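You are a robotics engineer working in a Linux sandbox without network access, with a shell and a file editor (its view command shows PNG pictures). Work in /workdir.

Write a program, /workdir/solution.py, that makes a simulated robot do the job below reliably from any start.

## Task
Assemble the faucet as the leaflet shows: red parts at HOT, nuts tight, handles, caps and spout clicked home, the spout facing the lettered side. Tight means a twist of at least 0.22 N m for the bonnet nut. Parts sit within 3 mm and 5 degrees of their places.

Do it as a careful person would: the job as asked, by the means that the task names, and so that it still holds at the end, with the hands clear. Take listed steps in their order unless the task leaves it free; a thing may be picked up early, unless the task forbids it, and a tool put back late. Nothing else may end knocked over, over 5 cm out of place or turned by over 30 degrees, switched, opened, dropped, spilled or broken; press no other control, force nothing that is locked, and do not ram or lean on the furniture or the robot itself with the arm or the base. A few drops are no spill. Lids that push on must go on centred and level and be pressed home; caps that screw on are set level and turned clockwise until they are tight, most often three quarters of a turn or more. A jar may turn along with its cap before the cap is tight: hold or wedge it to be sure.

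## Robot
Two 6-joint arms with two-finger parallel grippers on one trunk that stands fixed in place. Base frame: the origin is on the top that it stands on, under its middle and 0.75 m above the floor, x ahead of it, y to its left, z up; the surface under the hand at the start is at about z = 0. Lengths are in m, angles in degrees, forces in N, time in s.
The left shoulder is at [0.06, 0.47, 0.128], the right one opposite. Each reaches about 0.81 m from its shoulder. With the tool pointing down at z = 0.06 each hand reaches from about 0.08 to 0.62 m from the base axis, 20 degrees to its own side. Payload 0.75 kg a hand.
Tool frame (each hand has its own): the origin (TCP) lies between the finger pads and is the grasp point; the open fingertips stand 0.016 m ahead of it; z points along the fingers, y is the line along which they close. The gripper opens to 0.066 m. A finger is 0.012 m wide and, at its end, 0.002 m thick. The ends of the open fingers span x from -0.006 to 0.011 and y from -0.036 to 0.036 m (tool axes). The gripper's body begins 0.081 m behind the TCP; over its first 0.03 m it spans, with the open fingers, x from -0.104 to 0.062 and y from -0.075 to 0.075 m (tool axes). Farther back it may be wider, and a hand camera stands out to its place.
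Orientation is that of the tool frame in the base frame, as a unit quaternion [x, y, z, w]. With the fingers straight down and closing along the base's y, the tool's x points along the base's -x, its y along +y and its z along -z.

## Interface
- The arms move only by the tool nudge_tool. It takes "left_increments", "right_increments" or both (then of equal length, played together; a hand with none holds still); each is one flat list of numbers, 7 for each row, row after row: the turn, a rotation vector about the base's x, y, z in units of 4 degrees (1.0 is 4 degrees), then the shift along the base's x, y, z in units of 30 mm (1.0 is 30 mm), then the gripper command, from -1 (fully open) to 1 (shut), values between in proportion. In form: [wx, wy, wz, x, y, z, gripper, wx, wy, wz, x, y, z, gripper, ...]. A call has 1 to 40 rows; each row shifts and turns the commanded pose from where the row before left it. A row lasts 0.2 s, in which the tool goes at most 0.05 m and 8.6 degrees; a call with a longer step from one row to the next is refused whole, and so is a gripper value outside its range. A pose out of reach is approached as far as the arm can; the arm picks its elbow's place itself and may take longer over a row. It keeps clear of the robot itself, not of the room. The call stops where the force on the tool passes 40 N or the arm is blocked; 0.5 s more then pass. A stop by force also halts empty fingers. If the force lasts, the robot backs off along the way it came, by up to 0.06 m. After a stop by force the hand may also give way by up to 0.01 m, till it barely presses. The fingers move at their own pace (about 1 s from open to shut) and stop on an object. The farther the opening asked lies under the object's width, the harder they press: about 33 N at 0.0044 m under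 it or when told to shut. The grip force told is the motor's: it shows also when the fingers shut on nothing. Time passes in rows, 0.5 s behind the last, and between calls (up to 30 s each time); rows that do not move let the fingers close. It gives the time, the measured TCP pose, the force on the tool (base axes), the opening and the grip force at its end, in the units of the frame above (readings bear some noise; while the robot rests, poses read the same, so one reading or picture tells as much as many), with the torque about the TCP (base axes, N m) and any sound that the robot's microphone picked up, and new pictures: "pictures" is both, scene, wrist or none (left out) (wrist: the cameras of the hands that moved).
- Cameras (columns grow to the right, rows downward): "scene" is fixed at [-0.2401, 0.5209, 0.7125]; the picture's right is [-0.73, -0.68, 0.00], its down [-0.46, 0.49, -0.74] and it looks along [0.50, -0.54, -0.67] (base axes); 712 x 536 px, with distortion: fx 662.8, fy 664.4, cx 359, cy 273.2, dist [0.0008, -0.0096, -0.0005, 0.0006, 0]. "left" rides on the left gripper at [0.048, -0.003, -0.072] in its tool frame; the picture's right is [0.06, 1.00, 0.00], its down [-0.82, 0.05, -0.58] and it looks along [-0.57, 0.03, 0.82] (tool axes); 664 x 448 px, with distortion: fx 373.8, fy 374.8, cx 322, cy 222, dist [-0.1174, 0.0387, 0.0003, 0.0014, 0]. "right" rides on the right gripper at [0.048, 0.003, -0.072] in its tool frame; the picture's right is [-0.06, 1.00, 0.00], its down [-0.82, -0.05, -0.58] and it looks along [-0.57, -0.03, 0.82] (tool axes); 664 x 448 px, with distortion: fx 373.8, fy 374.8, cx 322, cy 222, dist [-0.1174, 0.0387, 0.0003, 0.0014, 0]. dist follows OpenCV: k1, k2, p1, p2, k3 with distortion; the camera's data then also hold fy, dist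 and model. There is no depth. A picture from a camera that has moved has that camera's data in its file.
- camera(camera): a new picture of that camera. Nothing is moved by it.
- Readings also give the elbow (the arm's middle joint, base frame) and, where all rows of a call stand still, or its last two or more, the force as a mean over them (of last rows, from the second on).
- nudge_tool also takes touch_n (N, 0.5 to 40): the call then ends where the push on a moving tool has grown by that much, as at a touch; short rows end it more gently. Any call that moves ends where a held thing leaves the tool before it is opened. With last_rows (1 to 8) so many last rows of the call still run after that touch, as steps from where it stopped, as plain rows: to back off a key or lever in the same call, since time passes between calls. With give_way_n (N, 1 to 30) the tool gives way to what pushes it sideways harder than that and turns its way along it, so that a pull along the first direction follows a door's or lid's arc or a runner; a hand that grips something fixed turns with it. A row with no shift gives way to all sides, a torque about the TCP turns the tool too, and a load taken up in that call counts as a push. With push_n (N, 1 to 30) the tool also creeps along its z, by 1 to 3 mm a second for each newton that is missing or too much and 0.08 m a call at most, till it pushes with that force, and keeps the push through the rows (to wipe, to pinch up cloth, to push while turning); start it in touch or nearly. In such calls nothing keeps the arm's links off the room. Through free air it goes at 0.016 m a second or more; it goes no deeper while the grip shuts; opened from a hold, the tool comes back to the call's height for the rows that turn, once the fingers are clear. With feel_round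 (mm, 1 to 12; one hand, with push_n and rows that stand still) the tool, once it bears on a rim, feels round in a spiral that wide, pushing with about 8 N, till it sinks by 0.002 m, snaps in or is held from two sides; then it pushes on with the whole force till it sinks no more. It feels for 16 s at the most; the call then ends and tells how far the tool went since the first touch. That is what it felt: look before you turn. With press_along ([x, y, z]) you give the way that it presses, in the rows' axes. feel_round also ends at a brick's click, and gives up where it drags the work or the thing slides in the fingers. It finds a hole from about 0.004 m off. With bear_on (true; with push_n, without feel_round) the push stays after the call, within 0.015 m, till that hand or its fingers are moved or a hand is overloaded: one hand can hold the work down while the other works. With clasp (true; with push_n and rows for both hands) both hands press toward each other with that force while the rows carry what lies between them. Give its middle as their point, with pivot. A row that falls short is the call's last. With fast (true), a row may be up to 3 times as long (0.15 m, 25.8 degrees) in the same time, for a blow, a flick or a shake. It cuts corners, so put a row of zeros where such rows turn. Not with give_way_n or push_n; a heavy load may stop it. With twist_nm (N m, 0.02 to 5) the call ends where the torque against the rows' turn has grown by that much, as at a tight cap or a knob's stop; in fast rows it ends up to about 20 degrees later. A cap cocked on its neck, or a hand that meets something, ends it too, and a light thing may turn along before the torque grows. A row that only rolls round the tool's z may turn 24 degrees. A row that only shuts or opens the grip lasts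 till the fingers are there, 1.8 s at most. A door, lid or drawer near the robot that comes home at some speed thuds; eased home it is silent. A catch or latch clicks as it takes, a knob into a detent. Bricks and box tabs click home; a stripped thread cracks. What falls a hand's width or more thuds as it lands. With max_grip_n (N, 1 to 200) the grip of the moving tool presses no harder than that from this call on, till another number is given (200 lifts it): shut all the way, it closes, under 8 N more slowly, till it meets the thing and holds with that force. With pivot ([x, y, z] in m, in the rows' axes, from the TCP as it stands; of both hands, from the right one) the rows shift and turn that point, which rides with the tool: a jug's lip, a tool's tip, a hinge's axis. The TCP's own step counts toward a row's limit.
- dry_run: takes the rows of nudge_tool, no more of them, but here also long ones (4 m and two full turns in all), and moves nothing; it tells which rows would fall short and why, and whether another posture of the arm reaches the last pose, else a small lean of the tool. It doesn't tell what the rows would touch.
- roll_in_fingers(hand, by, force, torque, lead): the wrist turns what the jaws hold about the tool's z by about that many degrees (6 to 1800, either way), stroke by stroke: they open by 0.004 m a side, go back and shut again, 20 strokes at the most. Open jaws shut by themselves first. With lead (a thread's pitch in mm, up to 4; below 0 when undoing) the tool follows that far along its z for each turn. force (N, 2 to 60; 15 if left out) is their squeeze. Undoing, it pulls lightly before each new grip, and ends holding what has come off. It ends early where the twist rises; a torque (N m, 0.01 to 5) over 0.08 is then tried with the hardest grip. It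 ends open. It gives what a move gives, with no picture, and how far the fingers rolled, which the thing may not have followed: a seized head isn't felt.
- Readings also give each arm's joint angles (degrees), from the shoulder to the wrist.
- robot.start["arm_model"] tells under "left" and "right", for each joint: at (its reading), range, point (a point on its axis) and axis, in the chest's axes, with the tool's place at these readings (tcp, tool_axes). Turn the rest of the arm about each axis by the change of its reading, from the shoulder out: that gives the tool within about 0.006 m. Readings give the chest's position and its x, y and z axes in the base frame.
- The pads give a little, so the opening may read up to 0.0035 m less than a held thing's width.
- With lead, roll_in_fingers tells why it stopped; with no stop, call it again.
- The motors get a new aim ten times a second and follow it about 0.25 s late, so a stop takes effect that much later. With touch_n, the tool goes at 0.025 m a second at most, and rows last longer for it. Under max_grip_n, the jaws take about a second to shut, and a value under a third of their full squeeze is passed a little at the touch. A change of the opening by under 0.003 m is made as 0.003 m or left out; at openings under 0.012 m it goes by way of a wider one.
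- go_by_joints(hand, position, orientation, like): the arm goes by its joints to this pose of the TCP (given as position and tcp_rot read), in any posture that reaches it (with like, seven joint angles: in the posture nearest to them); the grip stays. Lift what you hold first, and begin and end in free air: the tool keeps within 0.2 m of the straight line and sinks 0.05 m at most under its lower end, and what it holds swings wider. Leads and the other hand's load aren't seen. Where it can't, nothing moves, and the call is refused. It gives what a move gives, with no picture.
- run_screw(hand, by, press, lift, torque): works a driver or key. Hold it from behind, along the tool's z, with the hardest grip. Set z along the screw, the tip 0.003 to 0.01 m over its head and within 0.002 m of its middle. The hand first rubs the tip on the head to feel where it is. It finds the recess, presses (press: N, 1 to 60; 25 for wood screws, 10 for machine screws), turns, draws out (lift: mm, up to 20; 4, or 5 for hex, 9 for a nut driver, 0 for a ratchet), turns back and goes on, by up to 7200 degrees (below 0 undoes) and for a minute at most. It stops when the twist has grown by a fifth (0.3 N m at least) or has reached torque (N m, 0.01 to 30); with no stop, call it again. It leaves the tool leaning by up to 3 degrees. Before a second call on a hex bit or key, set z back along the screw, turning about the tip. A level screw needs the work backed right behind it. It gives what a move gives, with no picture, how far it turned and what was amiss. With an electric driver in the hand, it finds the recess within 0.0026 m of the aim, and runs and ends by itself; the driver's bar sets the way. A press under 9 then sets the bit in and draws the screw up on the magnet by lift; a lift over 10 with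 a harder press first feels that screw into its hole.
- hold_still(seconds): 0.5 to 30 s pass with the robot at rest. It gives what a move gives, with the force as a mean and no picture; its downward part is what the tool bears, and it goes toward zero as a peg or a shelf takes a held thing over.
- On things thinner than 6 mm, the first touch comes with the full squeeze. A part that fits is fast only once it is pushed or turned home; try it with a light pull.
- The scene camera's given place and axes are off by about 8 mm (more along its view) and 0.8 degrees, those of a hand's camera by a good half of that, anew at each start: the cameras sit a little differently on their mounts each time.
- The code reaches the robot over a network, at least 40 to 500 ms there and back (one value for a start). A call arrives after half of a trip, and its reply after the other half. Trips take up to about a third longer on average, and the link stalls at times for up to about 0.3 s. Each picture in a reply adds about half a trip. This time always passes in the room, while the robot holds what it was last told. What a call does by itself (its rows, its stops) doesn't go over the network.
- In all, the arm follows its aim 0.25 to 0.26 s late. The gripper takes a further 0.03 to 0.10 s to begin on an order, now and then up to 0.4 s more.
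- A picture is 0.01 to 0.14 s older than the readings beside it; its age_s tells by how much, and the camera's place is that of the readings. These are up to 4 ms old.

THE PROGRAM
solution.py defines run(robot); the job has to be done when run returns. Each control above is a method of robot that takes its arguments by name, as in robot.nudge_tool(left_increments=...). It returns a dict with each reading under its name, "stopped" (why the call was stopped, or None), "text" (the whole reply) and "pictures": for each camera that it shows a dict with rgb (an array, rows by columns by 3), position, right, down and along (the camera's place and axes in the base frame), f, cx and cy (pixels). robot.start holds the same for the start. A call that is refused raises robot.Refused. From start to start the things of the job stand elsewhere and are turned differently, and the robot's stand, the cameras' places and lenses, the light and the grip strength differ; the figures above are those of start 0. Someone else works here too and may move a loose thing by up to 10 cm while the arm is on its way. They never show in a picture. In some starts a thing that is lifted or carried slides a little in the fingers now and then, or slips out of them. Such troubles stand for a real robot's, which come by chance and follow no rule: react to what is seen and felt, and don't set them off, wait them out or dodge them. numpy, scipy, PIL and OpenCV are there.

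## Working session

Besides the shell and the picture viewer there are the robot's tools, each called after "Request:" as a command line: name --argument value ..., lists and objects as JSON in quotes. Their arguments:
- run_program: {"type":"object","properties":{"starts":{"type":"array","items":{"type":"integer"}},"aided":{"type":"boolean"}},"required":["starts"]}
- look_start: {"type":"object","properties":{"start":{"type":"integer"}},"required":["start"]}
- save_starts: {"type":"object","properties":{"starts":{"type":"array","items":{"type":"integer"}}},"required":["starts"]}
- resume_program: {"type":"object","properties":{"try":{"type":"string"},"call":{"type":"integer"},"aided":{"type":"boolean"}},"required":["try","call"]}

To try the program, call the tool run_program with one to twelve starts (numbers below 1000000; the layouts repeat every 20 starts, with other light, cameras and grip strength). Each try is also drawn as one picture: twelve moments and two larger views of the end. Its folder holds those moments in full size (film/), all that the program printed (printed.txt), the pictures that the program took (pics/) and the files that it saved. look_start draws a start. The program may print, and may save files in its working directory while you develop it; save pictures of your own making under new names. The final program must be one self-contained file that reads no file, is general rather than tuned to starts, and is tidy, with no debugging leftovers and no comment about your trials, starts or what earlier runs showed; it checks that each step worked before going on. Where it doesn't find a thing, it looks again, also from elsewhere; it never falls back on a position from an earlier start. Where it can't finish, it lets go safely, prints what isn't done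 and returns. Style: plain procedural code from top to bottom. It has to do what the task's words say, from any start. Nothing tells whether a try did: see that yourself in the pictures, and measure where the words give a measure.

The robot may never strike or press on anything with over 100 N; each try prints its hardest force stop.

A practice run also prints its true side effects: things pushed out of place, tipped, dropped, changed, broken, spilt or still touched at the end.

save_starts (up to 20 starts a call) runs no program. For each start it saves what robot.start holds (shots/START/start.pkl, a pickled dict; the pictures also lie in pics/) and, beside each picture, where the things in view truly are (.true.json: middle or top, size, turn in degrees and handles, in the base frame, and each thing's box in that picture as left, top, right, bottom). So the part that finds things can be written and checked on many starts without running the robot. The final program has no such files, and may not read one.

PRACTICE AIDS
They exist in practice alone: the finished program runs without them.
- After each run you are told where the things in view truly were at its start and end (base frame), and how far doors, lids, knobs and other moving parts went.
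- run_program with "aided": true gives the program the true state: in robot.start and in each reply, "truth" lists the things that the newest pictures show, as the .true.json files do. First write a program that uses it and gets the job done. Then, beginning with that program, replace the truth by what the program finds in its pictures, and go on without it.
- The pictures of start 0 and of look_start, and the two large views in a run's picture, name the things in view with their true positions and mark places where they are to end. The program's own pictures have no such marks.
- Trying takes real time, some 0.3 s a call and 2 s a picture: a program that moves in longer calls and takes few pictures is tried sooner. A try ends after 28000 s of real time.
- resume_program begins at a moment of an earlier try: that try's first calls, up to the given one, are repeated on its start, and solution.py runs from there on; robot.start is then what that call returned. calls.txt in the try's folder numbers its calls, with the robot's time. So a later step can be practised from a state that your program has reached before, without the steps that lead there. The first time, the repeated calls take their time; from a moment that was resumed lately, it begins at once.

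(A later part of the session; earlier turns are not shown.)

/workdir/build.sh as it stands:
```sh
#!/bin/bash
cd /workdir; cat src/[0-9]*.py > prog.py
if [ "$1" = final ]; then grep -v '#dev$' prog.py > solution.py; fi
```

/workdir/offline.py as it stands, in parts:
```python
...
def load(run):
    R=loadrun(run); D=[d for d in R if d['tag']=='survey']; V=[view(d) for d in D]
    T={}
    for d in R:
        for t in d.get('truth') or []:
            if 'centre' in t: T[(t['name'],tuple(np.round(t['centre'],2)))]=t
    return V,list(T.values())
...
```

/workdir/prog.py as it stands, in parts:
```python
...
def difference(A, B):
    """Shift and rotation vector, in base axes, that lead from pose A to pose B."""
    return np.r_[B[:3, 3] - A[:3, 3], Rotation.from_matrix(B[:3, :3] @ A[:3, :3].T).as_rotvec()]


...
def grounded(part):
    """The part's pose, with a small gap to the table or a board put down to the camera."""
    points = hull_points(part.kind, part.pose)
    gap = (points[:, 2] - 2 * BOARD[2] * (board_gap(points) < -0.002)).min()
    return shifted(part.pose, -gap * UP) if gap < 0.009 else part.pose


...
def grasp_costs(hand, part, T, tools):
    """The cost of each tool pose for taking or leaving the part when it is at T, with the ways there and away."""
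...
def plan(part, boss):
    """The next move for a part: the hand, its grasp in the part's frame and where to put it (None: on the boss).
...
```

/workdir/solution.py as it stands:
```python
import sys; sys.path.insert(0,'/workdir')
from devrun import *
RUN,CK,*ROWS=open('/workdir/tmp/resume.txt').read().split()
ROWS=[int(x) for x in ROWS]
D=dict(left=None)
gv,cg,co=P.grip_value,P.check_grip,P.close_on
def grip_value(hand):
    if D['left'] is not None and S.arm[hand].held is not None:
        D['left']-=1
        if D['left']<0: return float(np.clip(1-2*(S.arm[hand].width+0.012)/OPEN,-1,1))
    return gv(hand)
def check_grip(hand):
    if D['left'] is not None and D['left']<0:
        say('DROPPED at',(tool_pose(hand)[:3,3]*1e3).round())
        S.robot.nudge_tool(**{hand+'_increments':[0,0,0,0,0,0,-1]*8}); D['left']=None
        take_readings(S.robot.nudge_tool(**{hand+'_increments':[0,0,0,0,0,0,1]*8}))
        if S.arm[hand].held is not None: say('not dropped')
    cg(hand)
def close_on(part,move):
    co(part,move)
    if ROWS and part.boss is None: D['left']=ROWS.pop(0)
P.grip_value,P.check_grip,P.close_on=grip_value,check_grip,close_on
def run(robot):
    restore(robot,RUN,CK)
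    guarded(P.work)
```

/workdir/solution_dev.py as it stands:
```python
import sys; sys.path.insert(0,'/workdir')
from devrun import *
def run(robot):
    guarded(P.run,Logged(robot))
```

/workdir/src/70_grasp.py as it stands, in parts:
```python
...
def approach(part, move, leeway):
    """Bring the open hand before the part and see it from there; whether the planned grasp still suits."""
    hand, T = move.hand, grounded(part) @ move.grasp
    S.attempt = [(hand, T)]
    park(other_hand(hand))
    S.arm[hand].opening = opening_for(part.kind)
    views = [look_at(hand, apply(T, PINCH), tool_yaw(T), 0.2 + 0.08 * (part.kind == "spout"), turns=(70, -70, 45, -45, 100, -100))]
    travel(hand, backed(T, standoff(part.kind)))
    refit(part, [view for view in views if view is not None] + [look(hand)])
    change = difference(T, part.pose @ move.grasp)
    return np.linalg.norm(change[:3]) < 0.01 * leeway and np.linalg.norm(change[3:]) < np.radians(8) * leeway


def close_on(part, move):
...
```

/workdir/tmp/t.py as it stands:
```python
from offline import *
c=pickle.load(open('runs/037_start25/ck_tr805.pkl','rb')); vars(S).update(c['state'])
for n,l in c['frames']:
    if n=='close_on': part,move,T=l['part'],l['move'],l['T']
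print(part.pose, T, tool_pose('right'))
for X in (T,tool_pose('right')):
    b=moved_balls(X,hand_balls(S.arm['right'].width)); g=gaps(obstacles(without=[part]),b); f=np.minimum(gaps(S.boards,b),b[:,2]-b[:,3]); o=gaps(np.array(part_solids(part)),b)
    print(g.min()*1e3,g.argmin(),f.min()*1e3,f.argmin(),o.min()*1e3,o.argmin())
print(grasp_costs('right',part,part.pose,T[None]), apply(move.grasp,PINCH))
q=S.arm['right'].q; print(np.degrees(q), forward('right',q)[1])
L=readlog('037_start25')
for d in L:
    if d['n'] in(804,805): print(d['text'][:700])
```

```bash
cd /workdir; for r in runs/032_* runs/029_*; do echo $r $(stat -c %y $r/solution.py | cut -c12-19) $(stat -c %y $r/dev.txt | cut -c12-19) $(stat -c %y $r/film | cut -c12-19); done; stat -c %y runs/033*/film
sed -i "s/if n=='close_on': part,move,T=l\['part'\],l\['move'\],l\['T'\]/if n=='close_on' and 'T' in l: part,move,T=l['part'],l['move'],l['T']/" tmp/t.py; python3 - < tmp/t.py
```

```text
runs/032_start21 13:33:12 13:56:38 13:58:05
runs/032_start25 13:32:34 13:57:32 13:58:52
runs/032_start32 13:32:41 13:58:40 13:59:43
runs/032_start33 13:32:41 13:58:54 13:59:50
runs/032_start37 13:32:41 13:59:07 14:00:17
runs/032_start66 13:33:22 14:00:03 14:01:14
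runs/029_start31 11:46:08 12:12:34 12:13:33
runs/029_start43 11:46:08 12:22:19 12:23:48
runs/029_start46 11:46:44 12:11:10 12:12:16
runs/029_start47 11:46:09 12:22:59 12:24:33
runs/029_start50 11:46:41 12:12:25 12:13:28
runs/029_start59 11:46:05 12:37:07 12:39:07
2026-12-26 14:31:52.129143040 +0000
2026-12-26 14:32:25.313144439 +0000
[[ 0.69 -0.06 -0.72  0.4 ]
 [-0.72 -0.09 -0.68 -0.46]
 [-0.03  0.99 -0.11  0.03]
 [ 0.    0.    0.    1.  ]] [[ 0.42  0.69  0.59  0.35]
 [ 0.37 -0.72  0.58 -0.51]
 [ 0.83 -0.03 -0.55  0.03]
 [ 0.    0.    0.    1.  ]] [[ 0.43  0.66  0.61  0.35]
 [ 0.36 -0.75  0.56 -0.52]
 [ 0.83 -0.03 -0.56  0.03]
 [ 0.    0.    0.    1.  ]]
74.2140151811975 24 -12.67485203696194 37 5.169643406562864 1
73.01877145001166 24 -5.925406670437384 37 -0.3593555039905693 12
[inf] [0.   0.   0.07]
[-44.99   9.36 144.96  74.72  59.52  33.79] [[ 0.06 -0.47  0.08]
 [ 0.06 -0.47  0.13]
 [ 0.14 -0.55  0.41]
 [ 0.2  -0.61  0.23]
 [ 0.23 -0.64  0.14]
 [ 0.29 -0.58  0.09]]
t: 1587.8
left_position: [0.3274, 0.3537, 0.3045]
left_tcp_rot: [0.007, 1.0, 0.009, 0.012]
left_contact_force: [-0.2, 0.0, 0.4]
left_ft_torque: [-0.02, -0.01, 0.03]
left_grip_width: 0.0659
left_grip_force: 0.1
left_joint angles: [24.5, -11.8, 0.0, 88.2, -1.6, 102.8, 23.4]
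left_elbow: [0.0568, 0.4709, 0.4341]
right_position: [0.3363, -0.5264, 0.0395]
right_tcp_rot: [0.821, 0.319, 0.431, -0.197]
right_contact_force: [0.4, -0.5, 1.4]
right_ft_torque: [-0.09, 0.04, -0.02]
right_grip_width: 0.036
right_grip_force: 0.1
right_joint angles: [-47.7, 8.1, 0.0, 144.8, 70.4, 62.2, 34.2]
right_elbow: [0.1282, -0.5451, 0.4171]
right joints allow a turn about the tool's z of: [140.0, -210.0]
chest position
t: 1589.5
left_position: [0.3274, 0.3538, 0.3045]
left_tcp_rot: [0.007, 1.0, 0.009, 0.012]
left_contact_force: [0.6, 0.2, -0.6]
left_ft_torque: [-0.01, 0.01, 0.01]
left_grip_width: 0.0659
left_grip_force: 0.0
left_joint angles: [24.5, -11.8, 0.0, 88.2, -1.6, 102.8, 23.4]
left_elbow: [0.0568, 0.4709, 0.4341]
right_position: [0.3475, -0.5226, 0.033]
right_tcp_rot: [0.828, 0.304, 0.431, -0.19]
right_contact_force: [0.0, 1.7, 10.3]
right_ft_torque: [-1.29, 1.14, -0.16]
right_grip_width: 0.036
right_grip_force: 0.0
right_joint angles: [-45.0, 9.4, 0.0, 145.0, 74.7, 59.5, 33.8]
right_elbow: [0.1361, -0.546, 0.414]
right joints allow a turn about the tool's z of: [140.0, -200.0]
chest position: [0.
```

```bash
cd /workdir; python3 - <<'E'
p='src/70_grasp.py'; s=open(p).read()
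s=s.replace('''    change = difference(T, part.pose @ move.grasp)
    return np.linalg.norm(change[:3]) < 0.01 * leeway and np.linalg.norm(change[3:]) < np.radians(8) * leeway
''','''    change = difference(T, part.pose @ move.grasp)
    free = np.isfinite(grasp_costs(hand, part, grounded(part), grounded(part) @ move.grasp))
    return free and np.linalg.norm(change[:3]) < 0.01 * leeway and np.linalg.norm(change[3:]) < np.radians(8) * leeway
''')
open(p,'w').write(s)
E
./build.sh; cp solution_dev.py solution.py; cat > tmp/t.py <<'E'
from offline import *
c=pickle.load(open('runs/037_start25/ck_tr805.pkl','rb')); vars(S).update(c['state'])
for n,l in c['frames']:
    if n=='close_on' and 'T' in l: part,move,T=l['part'],l['move'],l['T']
print(grasp_costs('right',part,grounded(part),grounded(part)@move.grasp)); m=plan(part,'middle'); print(m.cost,grasp_costs(m.hand,part,grounded(part),grounded(part)@m.grasp))
E
python3 - < tmp/t.py; cat sum.sh
```

```text
inf
15.854141480958209 5.041973889621138
#!/bin/bash
# summary of a batch: ./sum.sh 025 [pattern]
for d in runs/$1_*; do echo "== $d"; grep -E "${2:-TROUBLE|RESULT|STUCK|LOOSE|END|Traceback|Error|missing|>>}" $d/dev.txt | grep -v "changed by as much\|rose to the torque\|None snap" | sed 's/  */ /g; s/\[ /[/g' | cut -c1-${3:-170}; done
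```

Request:
run_program --starts '[120,121,122,123,124,125,126,127,128,129,130,131]' --aided true

```text
start 120: the program ran to its end; ended at 1566 s after 878 calls; force stops 0; side effects: none; picture: runs/038_start120/film.png
truly, at the start (base frame, m): faucet body middle [0.26, -0.02, 0.04], turned -90.0 degrees; hot valve middle [0.354, 0.219, 0.035], turned -68.0 degrees; bell cover middle [0.415, 0.171, 0.026], turned -165.0 degrees; cold valve middle [0.185, 0.178, 0.035], turned 103.0 degrees; bell cover middle [0.158, 0.317, 0.024], turned -9.0 degrees; spout sleeve middle [0.206, -0.391, 0.02], turned -83.0 degrees; bonnet nut middle [0.279, 0.159, 0.016], turned 32.0 degrees; cross handle middle [0.268, -0.214, 0.021], turned 102.0 degrees; hot index cap middle [0.174, -0.305, 0.015], turned -168.0 degrees; bonnet nut middle [0.285, 0.235, 0.016], turned -23.0 degrees; cross handle middle [0.319, -0.381, 0.021], turned -112.0 degrees; cold index cap middle [0.15, -0.238, 0.007], turned 45.0 degrees; gooseneck spout middle [0.388, -0.277, 0.104], turned 1.0 degrees; faucet valve board middle [0.295, 0.27, 0.004], turned -90.0 degrees; faucet leaflet middle [0.565, -0.023, 0.133], turned -90.0 degrees; faucet trim board middle [0.298, -0.304, 0.015], turned -89.0 degrees
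truly, at the end (base frame, m): faucet body middle [0.26, -0.02, 0.04], turned -90.0 degrees; bell cover middle [0.26, 0.082, 0.074], turned -120.0 degrees; bell cover middle [0.26, -0.121, 0.074], turned 97.0 degrees; spout sleeve middle [0.26, -0.02, 0.068], turned -160.0 degrees; cross handle middle [0.26, -0.122, 0.109], turned 90.0 degrees; hot index cap middle [0.26, 0.082, 0.125], turned 120.0 degrees; cross handle middle [0.26, 0.082, 0.109], turned -180.0 degrees; cold index cap middle [0.26, -0.122, 0.125], turned 48.0 degrees; gooseneck spout middle [0.214, -0.02, 0.155], turned -90.0 degrees; faucet trim board middle [0.298, -0.304, 0.015], turned -89.0 degrees; faucet valve board middle [0.295, 0.27, 0.004], turned -90.0 degrees; checked towel middle [0.591, 0.454, 0.019], its own corners [[0.552, 0.556, 0.001], [0.498, 0.461, 0.001], [0.669, 0.401, 0.01], [0.672, 0.435, 0.001]], 22% lying open; salt mill middle [0.64, -0.55, 0.09], turned -90.0 degrees

start 121: the program ran to its end; ended at 1792 s after 948 calls; force stops 0; side effects: none; picture: runs/038_start121/film.png
truly, at the start (base frame, m): faucet body middle [0.31, -0.07, 0.04], turned -90.0 degrees; bell cover middle [0.47, 0.237, 0.026], turned -138.0 degrees; cold valve middle [0.422, 0.052, 0.01], turned 2.0 degrees; bell cover middle [0.269, 0.139, 0.026], turned -176.0 degrees; spout sleeve middle [0.224, -0.45, 0.02], turned -1.0 degrees; bonnet nut middle [0.365, 0.204, 0.016], turned -24.0 degrees; cross handle middle [0.361, -0.294, 0.021], turned -97.0 degrees; hot index cap middle [0.231, -0.378, 0.015], turned -86.0 degrees; bonnet nut middle [0.321, 0.289, 0.016], turned -7.0 degrees; cross handle middle [0.327, -0.44, 0.021], turned 83.0 degrees; cold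 index cap middle [0.277, -0.278, 0.015], turned -97.0 degrees; gooseneck spout middle [0.444, -0.35, 0.104], turned -7.0 degrees; faucet valve board middle [0.345, 0.224, 0.004], turned -90.0 degrees; faucet leaflet middle [0.621, -0.035, 0.133], turned -91.0 degrees; faucet trim board middle [0.352, -0.363, 0.015], turned -97.0 degrees
truly, at the end (base frame, m): faucet body middle [0.309, -0.07, 0.04], turned -91.0 degrees; hot valve middle [0.31, 0.031, 0.083], turned 13.0 degrees; bell cover middle [0.31, 0.03, 0.074], turned 179.0 degrees; bell cover middle [0.307, -0.172, 0.074], turned 176.0 degrees; spout sleeve middle [0.309, -0.07, 0.068], turned 132.0 degrees; cross handle middle [0.308, -0.172, 0.109], turned 180.0 degrees; hot index cap middle [0.31, 0.031, 0.125], turned 44.0 degrees; cross handle middle [0.31, 0.031, 0.109], turned 89.0 degrees; cold index cap middle [0.308, -0.172, 0.125], turned 162.0 degrees; gooseneck spout middle [0.263, -0.069, 0.155], turned -91.0 degrees; faucet trim board middle [0.351, -0.363, 0.015], turned -97.0 degrees; faucet valve board middle [0.345, 0.223, 0.004], turned -90.0 degrees; checked towel middle [0.641, 0.404, 0.019], its own corners [[0.602, 0.506, 0.001], [0.548, 0.411, 0.001], [0.719, 0.351, 0.01], [0.722, 0.385, 0.001]], 22% lying open

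start 122: the program ran to its end; ended at 1684 s after 987 calls; force stops 0; side effects: none; picture: runs/038_start122/film.png
truly, at the start (base frame, m): faucet body middle [0.31, -0.07, 0.04], turned -90.0 degrees; hot valve middle [0.426, 0.242, 0.035], turned -157.0 degrees; bell cover middle [0.221, 0.191, 0.026], turned -163.0 degrees; cold valve middle [0.362, 0.224, 0.035], turned 146.0 degrees; bell cover middle [0.256, 0.281, 0.026], turned 6.0 degrees; spout sleeve middle [0.221, -0.33, 0.017], turned 49.0 degrees; bonnet nut middle [0.355, 0.128, 0.016], turned -19.0 degrees; cross handle middle [0.351, -0.303, 0.021], turned 174.0 degrees; hot index cap middle [0.277, -0.334, 0.015], turned -92.0 degrees; bonnet nut middle [0.329, 0.297, 0.016], turned 18.0 degrees; cross handle middle [0.362, -0.439, 0.021], turned -45.0 degrees; cold index cap middle [0.237, -0.252, 0.015], turned 41.0 degrees; gooseneck spout middle [0.452, -0.332, 0.104], turned -2.0 degrees; faucet valve board middle [0.345, 0.228, 0.004], turned -83.0 degrees; faucet leaflet middle [0.617, -0.045, 0.133], turned -91.0 degrees; faucet trim board middle [0.361, -0.352, 0.015], turned -92.0 degrees
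truly, at the end (base frame, m): faucet body middle [0.291, -0.07, 0.04], turned -96.0 degrees; bell cover middle [0.302, 0.031, 0.074], turned -147.0 degrees; bell cover middle [0.28, -0.171, 0.074], turned 71.0 degrees; spout sleeve middle [0.291, -0.07, 0.068], turned -45.0 degrees; cross handle middle [0.302, 0.031, 0.109], turned 174.0 degrees; hot index cap middle [0.302, 0.031, 0.125], turned -92.0 degrees; cross handle middle [0.281, -0.171, 0.109], turned -6.0 degrees; cold index cap middle [0.281, -0.171, 0.125], turned 32.0 degrees; gooseneck spout middle [0.245, -0.067, 0.155], turned -94.0 degrees; faucet trim board middle [0.361, -0.353, 0.015], turned -92.0 degrees; faucet valve board middle [0.344, 0.228, 0.004], turned -83.0 degrees; checked towel middle [0.641, 0.404, 0.019], its own corners [[0.602, 0.506, 0.001], [0.549, 0.411, 0.001], [0.719, 0.351, 0.01], [0.722, 0.385, 0.001]], 22% lying open

start 123: the program ran to its end; ended at 2071 s after 1048 calls; force stops 0; side effects: none; picture: runs/038_start123/film.png
truly, at the start (base frame, m): faucet body middle [0.31, -0.07, 0.04], turned -90.0 degrees; hot valve middle [0.502, 0.258, 0.01], turned -85.0 degrees; bell cover middle [0.284, 0.311, 0.026], turned 87.0 degrees; cold valve middle [0.282, 0.113, 0.035], turned 105.0 degrees; bell cover middle [0.433, 0.12, 0.026], turned -78.0 degrees; spout sleeve middle [0.3, -0.475, 0.02], turned -70.0 degrees; bonnet nut middle [0.346, 0.121, 0.016], turned 141.0 degrees; cross handle middle [0.335, -0.302, 0.021], turned 116.0 degrees; bonnet nut middle [0.332, 0.235, 0.016], turned -85.0 degrees; cross handle middle [0.354, -0.407, 0.021], turned 2.0 degrees; cold index cap middle [0.196, -0.246, 0.007], turned -136.0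 degrees; gooseneck spout middle [0.448, -0.333, 0.104], turned 0.0 degrees; faucet valve board middle [0.332, 0.23, 0.004], turned -85.0 degrees; faucet trim board middle [0.358, -0.357, 0.015], turned -90.0 degrees; faucet leaflet middle [0.625, -0.048, 0.133], turned -92.0 degrees
truly, at the end (base frame, m): faucet body middle [0.309, -0.071, 0.04], turned -90.0 degrees; bell cover middle [0.31, -0.172, 0.074], turned -81.0 degrees; cold valve middle [0.309, -0.172, 0.083], turned 28.0 degrees; bell cover middle [0.31, 0.03, 0.074], turned -106.0 degrees; spout sleeve middle [0.309, -0.071, 0.068], turned 5.0 degrees; cross handle middle [0.31, 0.031, 0.109], turned 90.0 degrees; hot index cap middle [0.31, 0.031, 0.125], turned -149.0 degrees; cross handle middle [0.309, -0.172, 0.109], turned 89.0 degrees; cold index cap middle [0.309, -0.172, 0.125], turned -15.0 degrees; gooseneck spout middle [0.263, -0.072, 0.155], turned -89.0 degrees; faucet trim board middle [0.357, -0.358, 0.015], turned -90.0 degrees; faucet valve board middle [0.332, 0.23, 0.004], turned -85.0 degrees; checked towel middle [0.641, 0.404, 0.019], its own corners [[0.602, 0.506, 0.001], [0.548, 0.411, 0.001], [0.719, 0.351, 0.01], [0.722, 0.385, 0.001]], 22% lying open

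start 124: the program ran to its end; ended at 1875 s after 1068 calls; force stops 0; side effects: none; picture: runs/038_start124/film.png
truly, at the start (base frame, m): faucet body middle [0.324, -0.067, 0.04], turned -84.0 degrees; hot valve middle [0.365, 0.147, 0.035], turned 60.0 degrees; bell cover middle [0.43, 0.15, 0.026], turned -90.0 degrees; cold valve middle [0.466, 0.209, 0.035], turned -62.0 degrees; bell cover middle [0.408, 0.22, 0.026], turned -166.0 degrees; spout sleeve middle [0.219, -0.385, 0.018], turned 110.0 degrees; bonnet nut middle [0.312, 0.228, 0.016], turned 49.0 degrees; cross handle middle [0.311, -0.302, 0.021], turned -12.0 degrees; hot index cap middle [0.273, -0.382, 0.015], turned -83.0 degrees; bonnet nut middle [0.297, 0.32, 0.016], turned -74.0 degrees; cross handle middle [0.382, -0.387, 0.021], turned 79.0 degrees; cold index cap middle [0.213, -0.327, 0.011], turned -101.0 degrees; gooseneck spout middle [0.446, -0.352, 0.104], turned 7.0 degrees; faucet valve board middle [0.345, 0.22, 0.004], turned -90.0 degrees; faucet leaflet middle [0.615, -0.07, 0.133], turned -90.0 degrees; faucet trim board middle [0.36, -0.387, 0.015], turned -83.0 degrees
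truly, at the end (base frame, m): faucet body middle [0.316, -0.078, 0.04], turned -87.0 degrees; bell cover middle [0.31, 0.024, 0.074], turned -112.0 degrees; bell cover middle [0.321, -0.179, 0.074], turned 179.0 degrees; spout sleeve middle [0.316, -0.078, 0.068], turned 9.0 degrees; cross handle middle [0.311, 0.024, 0.109], turned -88.0 degrees; hot index cap middle [0.311, 0.024, 0.125], turned -119.0 degrees; cross handle middle [0.321, -0.179, 0.109], turned -177.0 degrees; cold index cap middle [0.321, -0.179, 0.125], turned -29.0 degrees; gooseneck spout middle [0.269, -0.08, 0.155], turned -87.0 degrees; faucet trim board middle [0.358, -0.387, 0.015], turned -83.0 degrees; faucet valve board middle [0.345, 0.22, 0.004], turned -90.0 degrees; checked towel middle [0.641, 0.404, 0.019], its own corners [[0.602, 0.506, 0.001], [0.549, 0.411, 0.001], [0.719, 0.351, 0.01], [0.722, 0.385, 0.001]], 22% lying open; faucet leaflet middle [0.615, -0.07, 0.133], turned -90.0 degrees

start 125: the program ran to its end; ended at 1836 s after 932 calls; force stops 0; side effects: none; picture: runs/038_start125/film.png
truly, at the start (base frame, m): faucet body middle [0.275, -0.112, 0.04], turned -96.0 degrees; hot valve middle [0.243, 0.173, 0.035], turned -20.0 degrees; bell cover middle [0.416, 0.291, 0.023], turned -177.0 degrees; cold valve middle [0.371, 0.074, 0.035], turned 42.0 degrees; bell cover middle [0.412, 0.156, 0.026], turned -178.0 degrees; spout sleeve middle [0.225, -0.532, 0.02], turned 3.0 degrees; bonnet nut middle [0.317, 0.199, 0.016], turned -42.0 degrees; cross handle middle [0.28, -0.355, 0.021], turned 162.0 degrees; hot index cap middle [0.199, -0.411, 0.015], turned -5.0 degrees; bonnet nut middle [0.23, 0.256, 0.016], turned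 49.0 degrees; cross handle middle [0.296, -0.439, 0.021], turned -91.0 degrees; cold index cap middle [0.199, -0.359, 0.015], turned -128.0 degrees; gooseneck spout middle [0.386, -0.391, 0.104], turned -1.0 degrees; faucet valve board middle [0.285, 0.188, 0.004], turned -96.0 degrees; faucet leaflet middle [0.559, 0.004, 0.133], turned -87.0 degrees; faucet trim board middle [0.296, -0.414, 0.015], turned -91.0 degrees
truly, at the end (base frame, m): faucet body middle [0.275, -0.112, 0.04], turned -96.0 degrees; bell cover middle [0.265, -0.213, 0.074], turned -75.0 degrees; bell cover middle [0.285, -0.011, 0.074], turned 126.0 degrees; spout sleeve middle [0.275, -0.112, 0.068], turned 70.0 degrees; cross handle middle [0.265, -0.213, 0.109], turned -97.0 degrees; hot index cap middle [0.284, -0.011, 0.125], turned 152.0 degrees; cross handle middle [0.284, -0.011, 0.109], turned -95.0 degrees; cold index cap middle [0.265, -0.213, 0.125], turned -179.0 degrees; gooseneck spout middle [0.228, -0.108, 0.155], turned -95.0 degrees; faucet trim board middle [0.295, -0.414, 0.015], turned -91.0 degrees; faucet valve board middle [0.285, 0.188, 0.004], turned -96.0 degrees; checked towel middle [0.591, 0.354, 0.019], its own corners [[0.552, 0.456, 0.001], [0.499, 0.361, 0.001], [0.669, 0.3, 0.009], [0.67, 0.336, 0.001]], 22% lying open

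start 126: the program ran to its end; ended at 1828 s after 886 calls; force stops 0; side effects: none; picture: runs/038_start126/film.png
truly, at the start (base frame, m): faucet body middle [0.321, 0.036, 0.04], turned -89.0 degrees; hot valve middle [0.329, 0.414, 0.035], turned 99.0 degrees; bell cover middle [0.439, 0.446, 0.026], turned -114.0 degrees; cold valve middle [0.416, 0.331, 0.035], turned -164.0 degrees; bell cover middle [0.245, 0.389, 0.026], turned -49.0 degrees; spout sleeve middle [0.289, -0.39, 0.02], turned 112.0 degrees; bonnet nut middle [0.309, 0.236, 0.016], turned 91.0 degrees; cross handle middle [0.356, -0.216, 0.021], turned -93.0 degrees; bonnet nut middle [0.333, 0.291, 0.016], turned 83.0 degrees; cross handle middle [0.352, -0.311, 0.021], turned -93.0 degrees; cold index cap middle [0.285, -0.205, 0.015], turned 131.0 degrees; gooseneck spout middle [0.444, -0.265, 0.104], turned -3.0 degrees; faucet valve board middle [0.344, 0.331, 0.004], turned -88.0 degrees; faucet leaflet middle [0.601, 0.031, 0.133], turned -90.0 degrees; faucet trim board middle [0.353, -0.286, 0.015], turned -93.0 degrees
truly, at the end (base frame, m): faucet body middle [0.321, 0.036, 0.04], turned -89.0 degrees; bell cover middle [0.324, -0.065, 0.074], turned 109.0 degrees; bell cover middle [0.319, 0.138, 0.074], turned -108.0 degrees; spout sleeve middle [0.321, 0.036, 0.068], turned -155.0 degrees; cross handle middle [0.319, 0.138, 0.109], turned 2.0 degrees; hot index cap middle [0.319, 0.138, 0.125], turned 61.0 degrees; cross handle middle [0.323, -0.066, 0.109], turned 0.0 degrees; cold index cap middle [0.323, -0.066, 0.125], turned 164.0 degrees; gooseneck spout middle [0.275, 0.034, 0.155], turned -88.0 degrees; faucet valve board middle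 [0.344, 0.331, 0.004], turned -88.0 degrees; faucet trim board middle [0.352, -0.286, 0.015], turned -93.0 degrees; checked towel middle [0.641, 0.504, 0.019], its own corners [[0.602, 0.606, 0.001], [0.548, 0.511, 0.001], [0.719, 0.451, 0.01], [0.722, 0.485, 0.001]], 22% lying open

start 127: the program ran to its end; ended at 1630 s after 963 calls; force stops 0; side effects: none; picture: runs/038_start127/film.png
truly, at the start (base frame, m): faucet body middle [0.31, 0.03, 0.04], turned -90.0 degrees; hot valve middle [0.254, 0.346, 0.035], turned 33.0 degrees; bell cover middle [0.432, 0.217, 0.026], turned -159.0 degrees; cold valve middle [0.406, 0.287, 0.035], turned -41.0 degrees; bell cover middle [0.339, 0.432, 0.026], turned -82.0 degrees; bonnet nut middle [0.352, 0.292, 0.016], turned 126.0 degrees; cross handle middle [0.33, -0.19, 0.021], turned 77.0 degrees; hot index cap middle [0.269, -0.232, 0.015], turned 101.0 degrees; bonnet nut middle [0.354, 0.359, 0.016], turned -113.0 degrees; cross handle middle [0.338, -0.292, 0.021], turned -90.0 degrees; cold index cap middle [0.209, -0.161, 0.015], turned 90.0 degrees; gooseneck spout middle [0.427, -0.242, 0.104], turned 0.0 degrees; faucet valve board middle [0.334, 0.341, 0.004], turned -104.0 degrees; faucet leaflet middle [0.616, 0.129, 0.133], turned -92.0 degrees; faucet trim board middle [0.338, -0.267, 0.015], turned -90.0 degrees; checked towel middle [0.641, 0.504, 0.019], its own corners [[0.602, 0.606, 0.001], [0.549, 0.511, 0.001], [0.719, 0.451, 0.01], [0.722, 0.485, 0.001]], 22% lying open
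truly, at the end (base frame, m): faucet body middle [0.31, 0.03, 0.04], turned -90.0 degrees; bell cover middle [0.31, -0.07, 0.074], turned 125.0 degrees; cold valve middle [0.31, -0.071, 0.083], turned -112.0 degrees; bell cover middle [0.309, 0.132, 0.074], turned -163.0 degrees; spout sleeve middle [0.309, 0.031, 0.068], turned -21.0 degrees; cross handle middle [0.309, 0.132, 0.109], turned -179.0 degrees; hot index cap middle [0.309, 0.132, 0.125], turned -165.0 degrees; cross handle middle [0.31, -0.071, 0.109], turned 0.0 degrees; cold index cap middle [0.31, -0.071, 0.125], turned 56.0 degrees; gooseneck spout middle [0.263, 0.03, 0.155], turned -90.0 degrees; faucet valve board middle [0.334, 0.341, 0.004], turned -104.0 degrees; faucet trim board middle [0.338, -0.267, 0.015], turned -90.0 degrees; faucet leaflet middle [0.616, 0.129, 0.133], turned -92.0 degrees; salt mill middle [0.69, -0.5, 0.09], turned -90.0 degrees

start 128: the program ran to its end; ended at 1590 s after 891 calls; force stops 0; side effects: none; picture: runs/038_start128/film.png
truly, at the start (base frame, m): faucet body middle [0.31, -0.07, 0.04], turned -90.0 degrees; hot valve middle [0.328, 0.277, 0.035], turned -10.0 degrees; bell cover middle [0.267, 0.263, 0.026], turned 41.0 degrees; cold valve middle [0.415, 0.298, 0.035], turned -112.0 degrees; bell cover middle [0.245, 0.177, 0.026], turned 87.0 degrees; spout sleeve middle [0.23, -0.483, 0.017], turned -177.0 degrees; bonnet nut middle [0.365, 0.129, 0.016], turned 107.0 degrees; cross handle middle [0.299, -0.275, 0.021], turned 148.0 degrees; hot index cap middle [0.275, -0.389, 0.015], turned 95.0 degrees; bonnet nut middle [0.356, 0.201, 0.016], turned 25.0 degrees; cross handle middle [0.365, -0.479, 0.021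], turned 12.0 degrees; cold index cap middle [0.232, -0.302, 0.012], turned 83.0 degrees; gooseneck spout middle [0.456, -0.352, 0.104], turned -3.0 degrees; faucet valve board middle [0.345, 0.22, 0.004], turned -90.0 degrees; faucet leaflet middle [0.614, -0.122, 0.133], turned -90.0 degrees; faucet trim board middle [0.365, -0.372, 0.015], turned -93.0 degrees
truly, at the end (base frame, m): faucet body middle [0.308, -0.074, 0.04], turned -92.0 degrees; bell cover middle [0.305, -0.175, 0.074], turned -76.0 degrees; bell cover middle [0.311, 0.027, 0.074], turned 103.0 degrees; spout sleeve middle [0.308, -0.074, 0.068], turned 94.0 degrees; cross handle middle [0.306, -0.176, 0.109], turned 87.0 degrees; hot index cap middle [0.311, 0.027, 0.125], turned 97.0 degrees; cross handle middle [0.311, 0.027, 0.109], turned 86.0 degrees; cold index cap middle [0.306, -0.176, 0.125], turned -30.0 degrees; gooseneck spout middle [0.262, -0.072, 0.155], turned -92.0 degrees; faucet trim board middle [0.363, -0.373, 0.015], turned -93.0 degrees; faucet valve board middle [0.345, 0.22, 0.004], turned -90.0 degrees; faucet leaflet middle [0.614, -0.122, 0.133], turned -90.0 degrees; checked towel middle [0.641, 0.404, 0.019], its own corners [[0.602, 0.506, 0.001], [0.549, 0.411, 0.001], [0.719, 0.351, 0.01], [0.722, 0.385, 0.001]], 22% lying open

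start 129: the program ran to its end; ended at 4445 s after 1864 calls; force stops 0; side effects: none; picture: runs/038_start129/film.png
truly, at the start (base frame, m): faucet body middle [0.31, -0.07, 0.04], turned -90.0 degrees; hot valve middle [0.37, 0.246, 0.035], turned -177.0 degrees; bell cover middle [0.455, 0.123, 0.026], turned 77.0 degrees; cold valve middle [0.392, 0.178, 0.035], turned 152.0 degrees; bell cover middle [0.206, 0.276, 0.024], turned 98.0 degrees; bonnet nut middle [0.304, 0.179, 0.016], turned 173.0 degrees; cross handle middle [0.297, -0.275, 0.021], turned -42.0 degrees; hot index cap middle [0.259, -0.343, 0.015], turned -94.0 degrees; bonnet nut middle [0.358, 0.335, 0.016], turned -144.0 degrees; cross handle middle [0.354, -0.443, 0.021], turned 155.0 degrees; cold index cap middle [0.19, -0.251, 0.007], turned -168.0 degrees; gooseneck spout middle [0.434, -0.347, 0.104], turned -4.0 degrees; faucet valve board middle [0.345, 0.22, 0.004], turned -90.0 degrees; faucet leaflet middle [0.612, -0.103, 0.133], turned -87.0 degrees; faucet trim board middle [0.343, -0.365, 0.015], turned -94.0 degrees
truly, at the end (base frame, m): faucet body middle [0.309, -0.067, 0.04], turned -87.0 degrees; bell cover middle [0.314, -0.169, 0.074], turned 142.0 degrees; bell cover middle [0.304, 0.034, 0.074], turned 179.0 degrees; spout sleeve middle [0.309, -0.067, 0.068], turned 46.0 degrees; cross handle middle [0.304, 0.035, 0.109], turned 2.0 degrees; hot index cap middle [0.304, 0.035, 0.125], turned -11.0 degrees; cross handle middle [0.314, -0.168, 0.109], turned 5.0 degrees; cold index cap middle [0.314, -0.168, 0.125], turned -89.0 degrees; gooseneck spout middle [0.504, -0.325, 0.026], turned 5.0 degrees; faucet trim board middle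 [0.342, -0.365, 0.015], turned -94.0 degrees; faucet valve board middle [0.345, 0.22, 0.004], turned -90.0 degrees; checked towel middle [0.641, 0.404, 0.019], its own corners [[0.602, 0.506, 0.001], [0.549, 0.411, 0.001], [0.719, 0.351, 0.01], [0.722, 0.385, 0.001]], 22% lying open; faucet leaflet middle [0.617, -0.098, 0.133], turned -86.0 degrees
Stopped, because no hand can take the spout as it lies.
Not done: spout (middle).

start 130: the program ran to its end; ended at 1840 s after 969 calls; force stops 0; side effects: none; picture: runs/038_start130/film.png
truly, at the start (base frame, m): faucet body middle [0.31, -0.07, 0.04], turned -90.0 degrees; hot valve middle [0.389, 0.213, 0.035], turned -128.0 degrees; bell cover middle [0.29, 0.121, 0.026], turned -79.0 degrees; cold valve middle [0.52, 0.193, 0.01], turned 94.0 degrees; bell cover middle [0.394, 0.301, 0.026], turned 49.0 degrees; spout sleeve middle [0.244, -0.452, 0.02], turned -140.0 degrees; bonnet nut middle [0.355, 0.109, 0.016], turned 76.0 degrees; cross handle middle [0.373, -0.283, 0.021], turned -5.0 degrees; hot index cap middle [0.269, -0.379, 0.015], turned -88.0 degrees; bonnet nut middle [0.29, 0.212, 0.016], turned 105.0 degrees; cross handle middle [0.348, -0.472, 0.021], turned 7.0 degrees; gooseneck spout middle [0.439, -0.328, 0.104], turned 2.0 degrees; faucet valve board middle [0.342, 0.208, 0.004], turned -89.0 degrees; faucet leaflet middle [0.602, -0.161, 0.133], turned -89.0 degrees; faucet trim board middle [0.35, -0.356, 0.015], turned -88.0 degrees
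truly, at the end (base frame, m): faucet body middle [0.307, -0.058, 0.04], turned -88.0 degrees; bell cover middle [0.311, -0.158, 0.074], turned -166.0 degrees; bell cover middle [0.304, 0.043, 0.074], turned 5.0 degrees; spout sleeve middle [0.307, -0.057, 0.068], turned -108.0 degrees; cross handle middle [0.31, -0.159, 0.109], turned -88.0 degrees; hot index cap middle [0.303, 0.044, 0.125], turned -12.0 degrees; cross handle middle [0.303, 0.044, 0.109], turned 92.0 degrees; cold index cap middle [0.31, -0.159, 0.125], turned 28.0 degrees; gooseneck spout middle [0.261, -0.059, 0.155], turned -88.0 degrees; faucet trim board middle [0.35, -0.356, 0.015], turned -88.0 degrees; faucet valve board middle [0.342, 0.208, 0.004], turned -89.0 degrees; faucet leaflet middle [0.602, -0.161, 0.133], turned -89.0 degrees; checked towel middle [0.641, 0.404, 0.019], its own corners [[0.602, 0.506, 0.001], [0.548, 0.411, 0.001], [0.719, 0.351, 0.01], [0.722, 0.385, 0.001]], 22% lying open

start 131: the program ran to its end; ended at 1725 s after 954 calls; force stops 0; side effects: none; picture: runs/038_start131/film.png
truly, at the start (base frame, m): faucet body middle [0.31, -0.12, 0.04], turned -90.0 degrees; hot valve middle [0.338, 0.035, 0.028], turned -156.0 degrees; bell cover middle [0.408, 0.073, 0.026], turned 83.0 degrees; cold valve middle [0.238, 0.243, 0.035], turned 144.0 degrees; bell cover middle [0.239, 0.074, 0.026], turned -145.0 degrees; spout sleeve middle [0.205, -0.528, 0.017], turned 176.0 degrees; bonnet nut middle [0.313, 0.105, 0.016], turned -8.0 degrees; cross handle middle [0.366, -0.36, 0.021], turned 89.0 degrees; hot index cap middle [0.3, -0.416, 0.015], turned 179.0 degrees; bonnet nut middle [0.342, 0.244, 0.016], turned 153.0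 degrees; cross handle middle [0.358, -0.483, 0.021], turned -77.0 degrees; cold index cap middle [0.225, -0.335, 0.015], turned 135.0 degrees; gooseneck spout middle [0.435, -0.385, 0.104], turned 0.0 degrees; faucet valve board middle [0.338, 0.174, 0.004], turned -87.0 degrees; faucet trim board middle [0.345, -0.41, 0.015], turned -90.0 degrees; faucet leaflet middle [0.614, -0.048, 0.133], turned -91.0 degrees
truly, at the end (base frame, m): faucet body middle [0.311, -0.123, 0.04], turned -92.0 degrees; bell cover middle [0.308, -0.224, 0.074], turned -40.0 degrees; bell cover middle [0.314, -0.021, 0.074], turned -140.0 degrees; spout sleeve middle [0.311, -0.124, 0.068], turned 143.0 degrees; cross handle middle [0.308, -0.225, 0.109], turned -3.0 degrees; hot index cap middle [0.314, -0.022, 0.125], turned -92.0 degrees; bonnet nut middle [0.308, -0.225, 0.073], turned -47.0 degrees; cross handle middle [0.314, -0.022, 0.109], turned -3.0 degrees; cold index cap middle [0.308, -0.225, 0.125], turned -153.0 degrees; gooseneck spout middle [0.265, -0.123, 0.155], turned -91.0 degrees; faucet trim board middle [0.344, -0.41, 0.015], turned -90.0 degrees; faucet valve board middle [0.338, 0.174, 0.004], turned -87.0 degrees; checked towel middle [0.641, 0.354, 0.019], its own corners [[0.602, 0.456, 0.001], [0.548, 0.361, 0.001], [0.719, 0.301, 0.01], [0.722, 0.335, 0.001]], 22% lying open
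```

```bash
cd /workdir; ./sum.sh 038 "TROUBLE|END|Traceback|Error|RESULT spout|passed its" 150 | sed 's/np.float64//g'
```

```text
== runs/038_start120
[549 t1073] TROUBLE the handle is not where it was refit < approach < fetch < mount < attempt
[877 t1561] RESULT spout middle True 0.2 0.5 -0.1
[878 t1566] END 0
== runs/038_start121
[114 t252] TROUBLE the blue valve slipped out of the fingers check_grip < send < play < travel < put_down < fetch
[314 t700] TROUBLE the nut slipped out of the fingers check_grip < send < play < glide < take < fetch
[568 t1219] TROUBLE the bell slipped out of the fingers check_grip < send < stay < look < take < fetch
[591 t1268] TROUBLE the bell slipped out of the fingers check_grip < send < play < travel < hover < seat
[947 t1781] RESULT spout middle True -0.4 0.3 -1.3
[948 t1792] END 0
== runs/038_start122
[986 t1674] RESULT spout middle True -0.0 0.5 1.5
[987 t1684] END 0
== runs/038_start123
[1047 t2061] RESULT spout middle True -3.6 0.2 -0.1
[1048 t2071] END 0
== runs/038_start124
[540 t1056] TROUBLE the right arm cannot place the sleeve as it holds it best_turn < hover < seat < mount < attempt
[558 t1091] TROUBLE the sleeve is not where it was refit < approach < fetch < mount < attempt
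[918 t1614] TROUBLE the blue cap does not sit right in the fingers see_held < put_down < fetch < mount < attempt
[1067 t1865] RESULT spout middle True -0.8 0.5 0.2
[1068 t1875] END 0
== runs/038_start125
[471 t1050] TROUBLE the bell slipped out of the fingers check_grip < send < stay < look < take < fetch
[677 t1428] TROUBLE the handle is not where it was refit < approach < fetch < mount < attempt
[931 t1827] RESULT spout middle True 0.2 0.4 0.3
[932 t1836] END 0
== runs/038_start126
[155 t300] TROUBLE the nut is not where it was refit < approach < fetch < mount < attempt
[885 t1823] RESULT spout middle True -0.4 0.7 1.3
[886 t1828] END 0
== runs/038_start127
[475 t924] TROUBLE the right arm cannot place the sleeve as it holds it best_turn < hover < seat < mount < attempt
[962 t1622] RESULT spout middle True -0.7 0.3 -0.7
[963 t1630] END 0
== runs/038_start128
[890 t1580] RESULT spout middle True 0.5 0.4 -0.7
[891 t1590] END 0
== runs/038_start129
[559 t1231] TROUBLE the fingers do not get round the bell close_on < take < fetch < mount < attempt
[1202 t2124] TROUBLE the spout does not go onto its place seat < mount < attempt
[1295 t2248] TROUBLE the spout is not where it was refit < approach < fetch < mount < attempt
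[1303 t2265] TROUBLE no hand can take the spout as it lies next_move < fetch < mount < attempt
[1323 t2346] TROUBLE no hand can take the spout as it lies next_move < fetch < mount < attempt
[1463 t2883] TROUBLE no hand can take the spout as it lies next_move < fetch < mount < attempt
[1635 t3536] TROUBLE no hand can take the spout as it lies next_move < fetch < mount < attempt
[1655 t3638] TROUBLE no hand can take the spout as it lies next_move < fetch < mount < attempt
[1663 t3682] TROUBLE no hand can take the spout as it lies next_move < fetch < mount < attempt
[1689 t3785] TROUBLE no hand can take the spout as it lies next_move < fetch < mount < attempt
[1843 t4343] TROUBLE no hand can take the spout as it lies next_move < fetch < mount < attempt
[1863 t4418] TROUBLE no hand can take the spout as it lies next_move < fetch < mount < attempt
[1864 t4444] END 1
== runs/038_start130
[134 t248] TROUBLE the blue valve does not sit right in the fingers see_held < take < fetch < mount < attempt
[135 t254] TROUBLE the blue valve slipped out of the fingers check_grip < send < play < travel < set_down < recover
[159 t296] TROUBLE the blue valve slipped out of the fingers check_grip < send < stay < look < take < fetch
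[260 t463] TROUBLE the nut slipped out of the fingers check_grip < send < play < glide < take < fetch
[968 t1830] RESULT spout middle True 0.9 0.7 -2.0
[969 t1840] END 0
== runs/038_start131
[206 t359] TROUBLE the nut is not where it was refit < approach < fetch < mount < attempt
[953 t1715] RESULT spout middle True -0.1 0.4 0.8
[954 t1725] END 0
```

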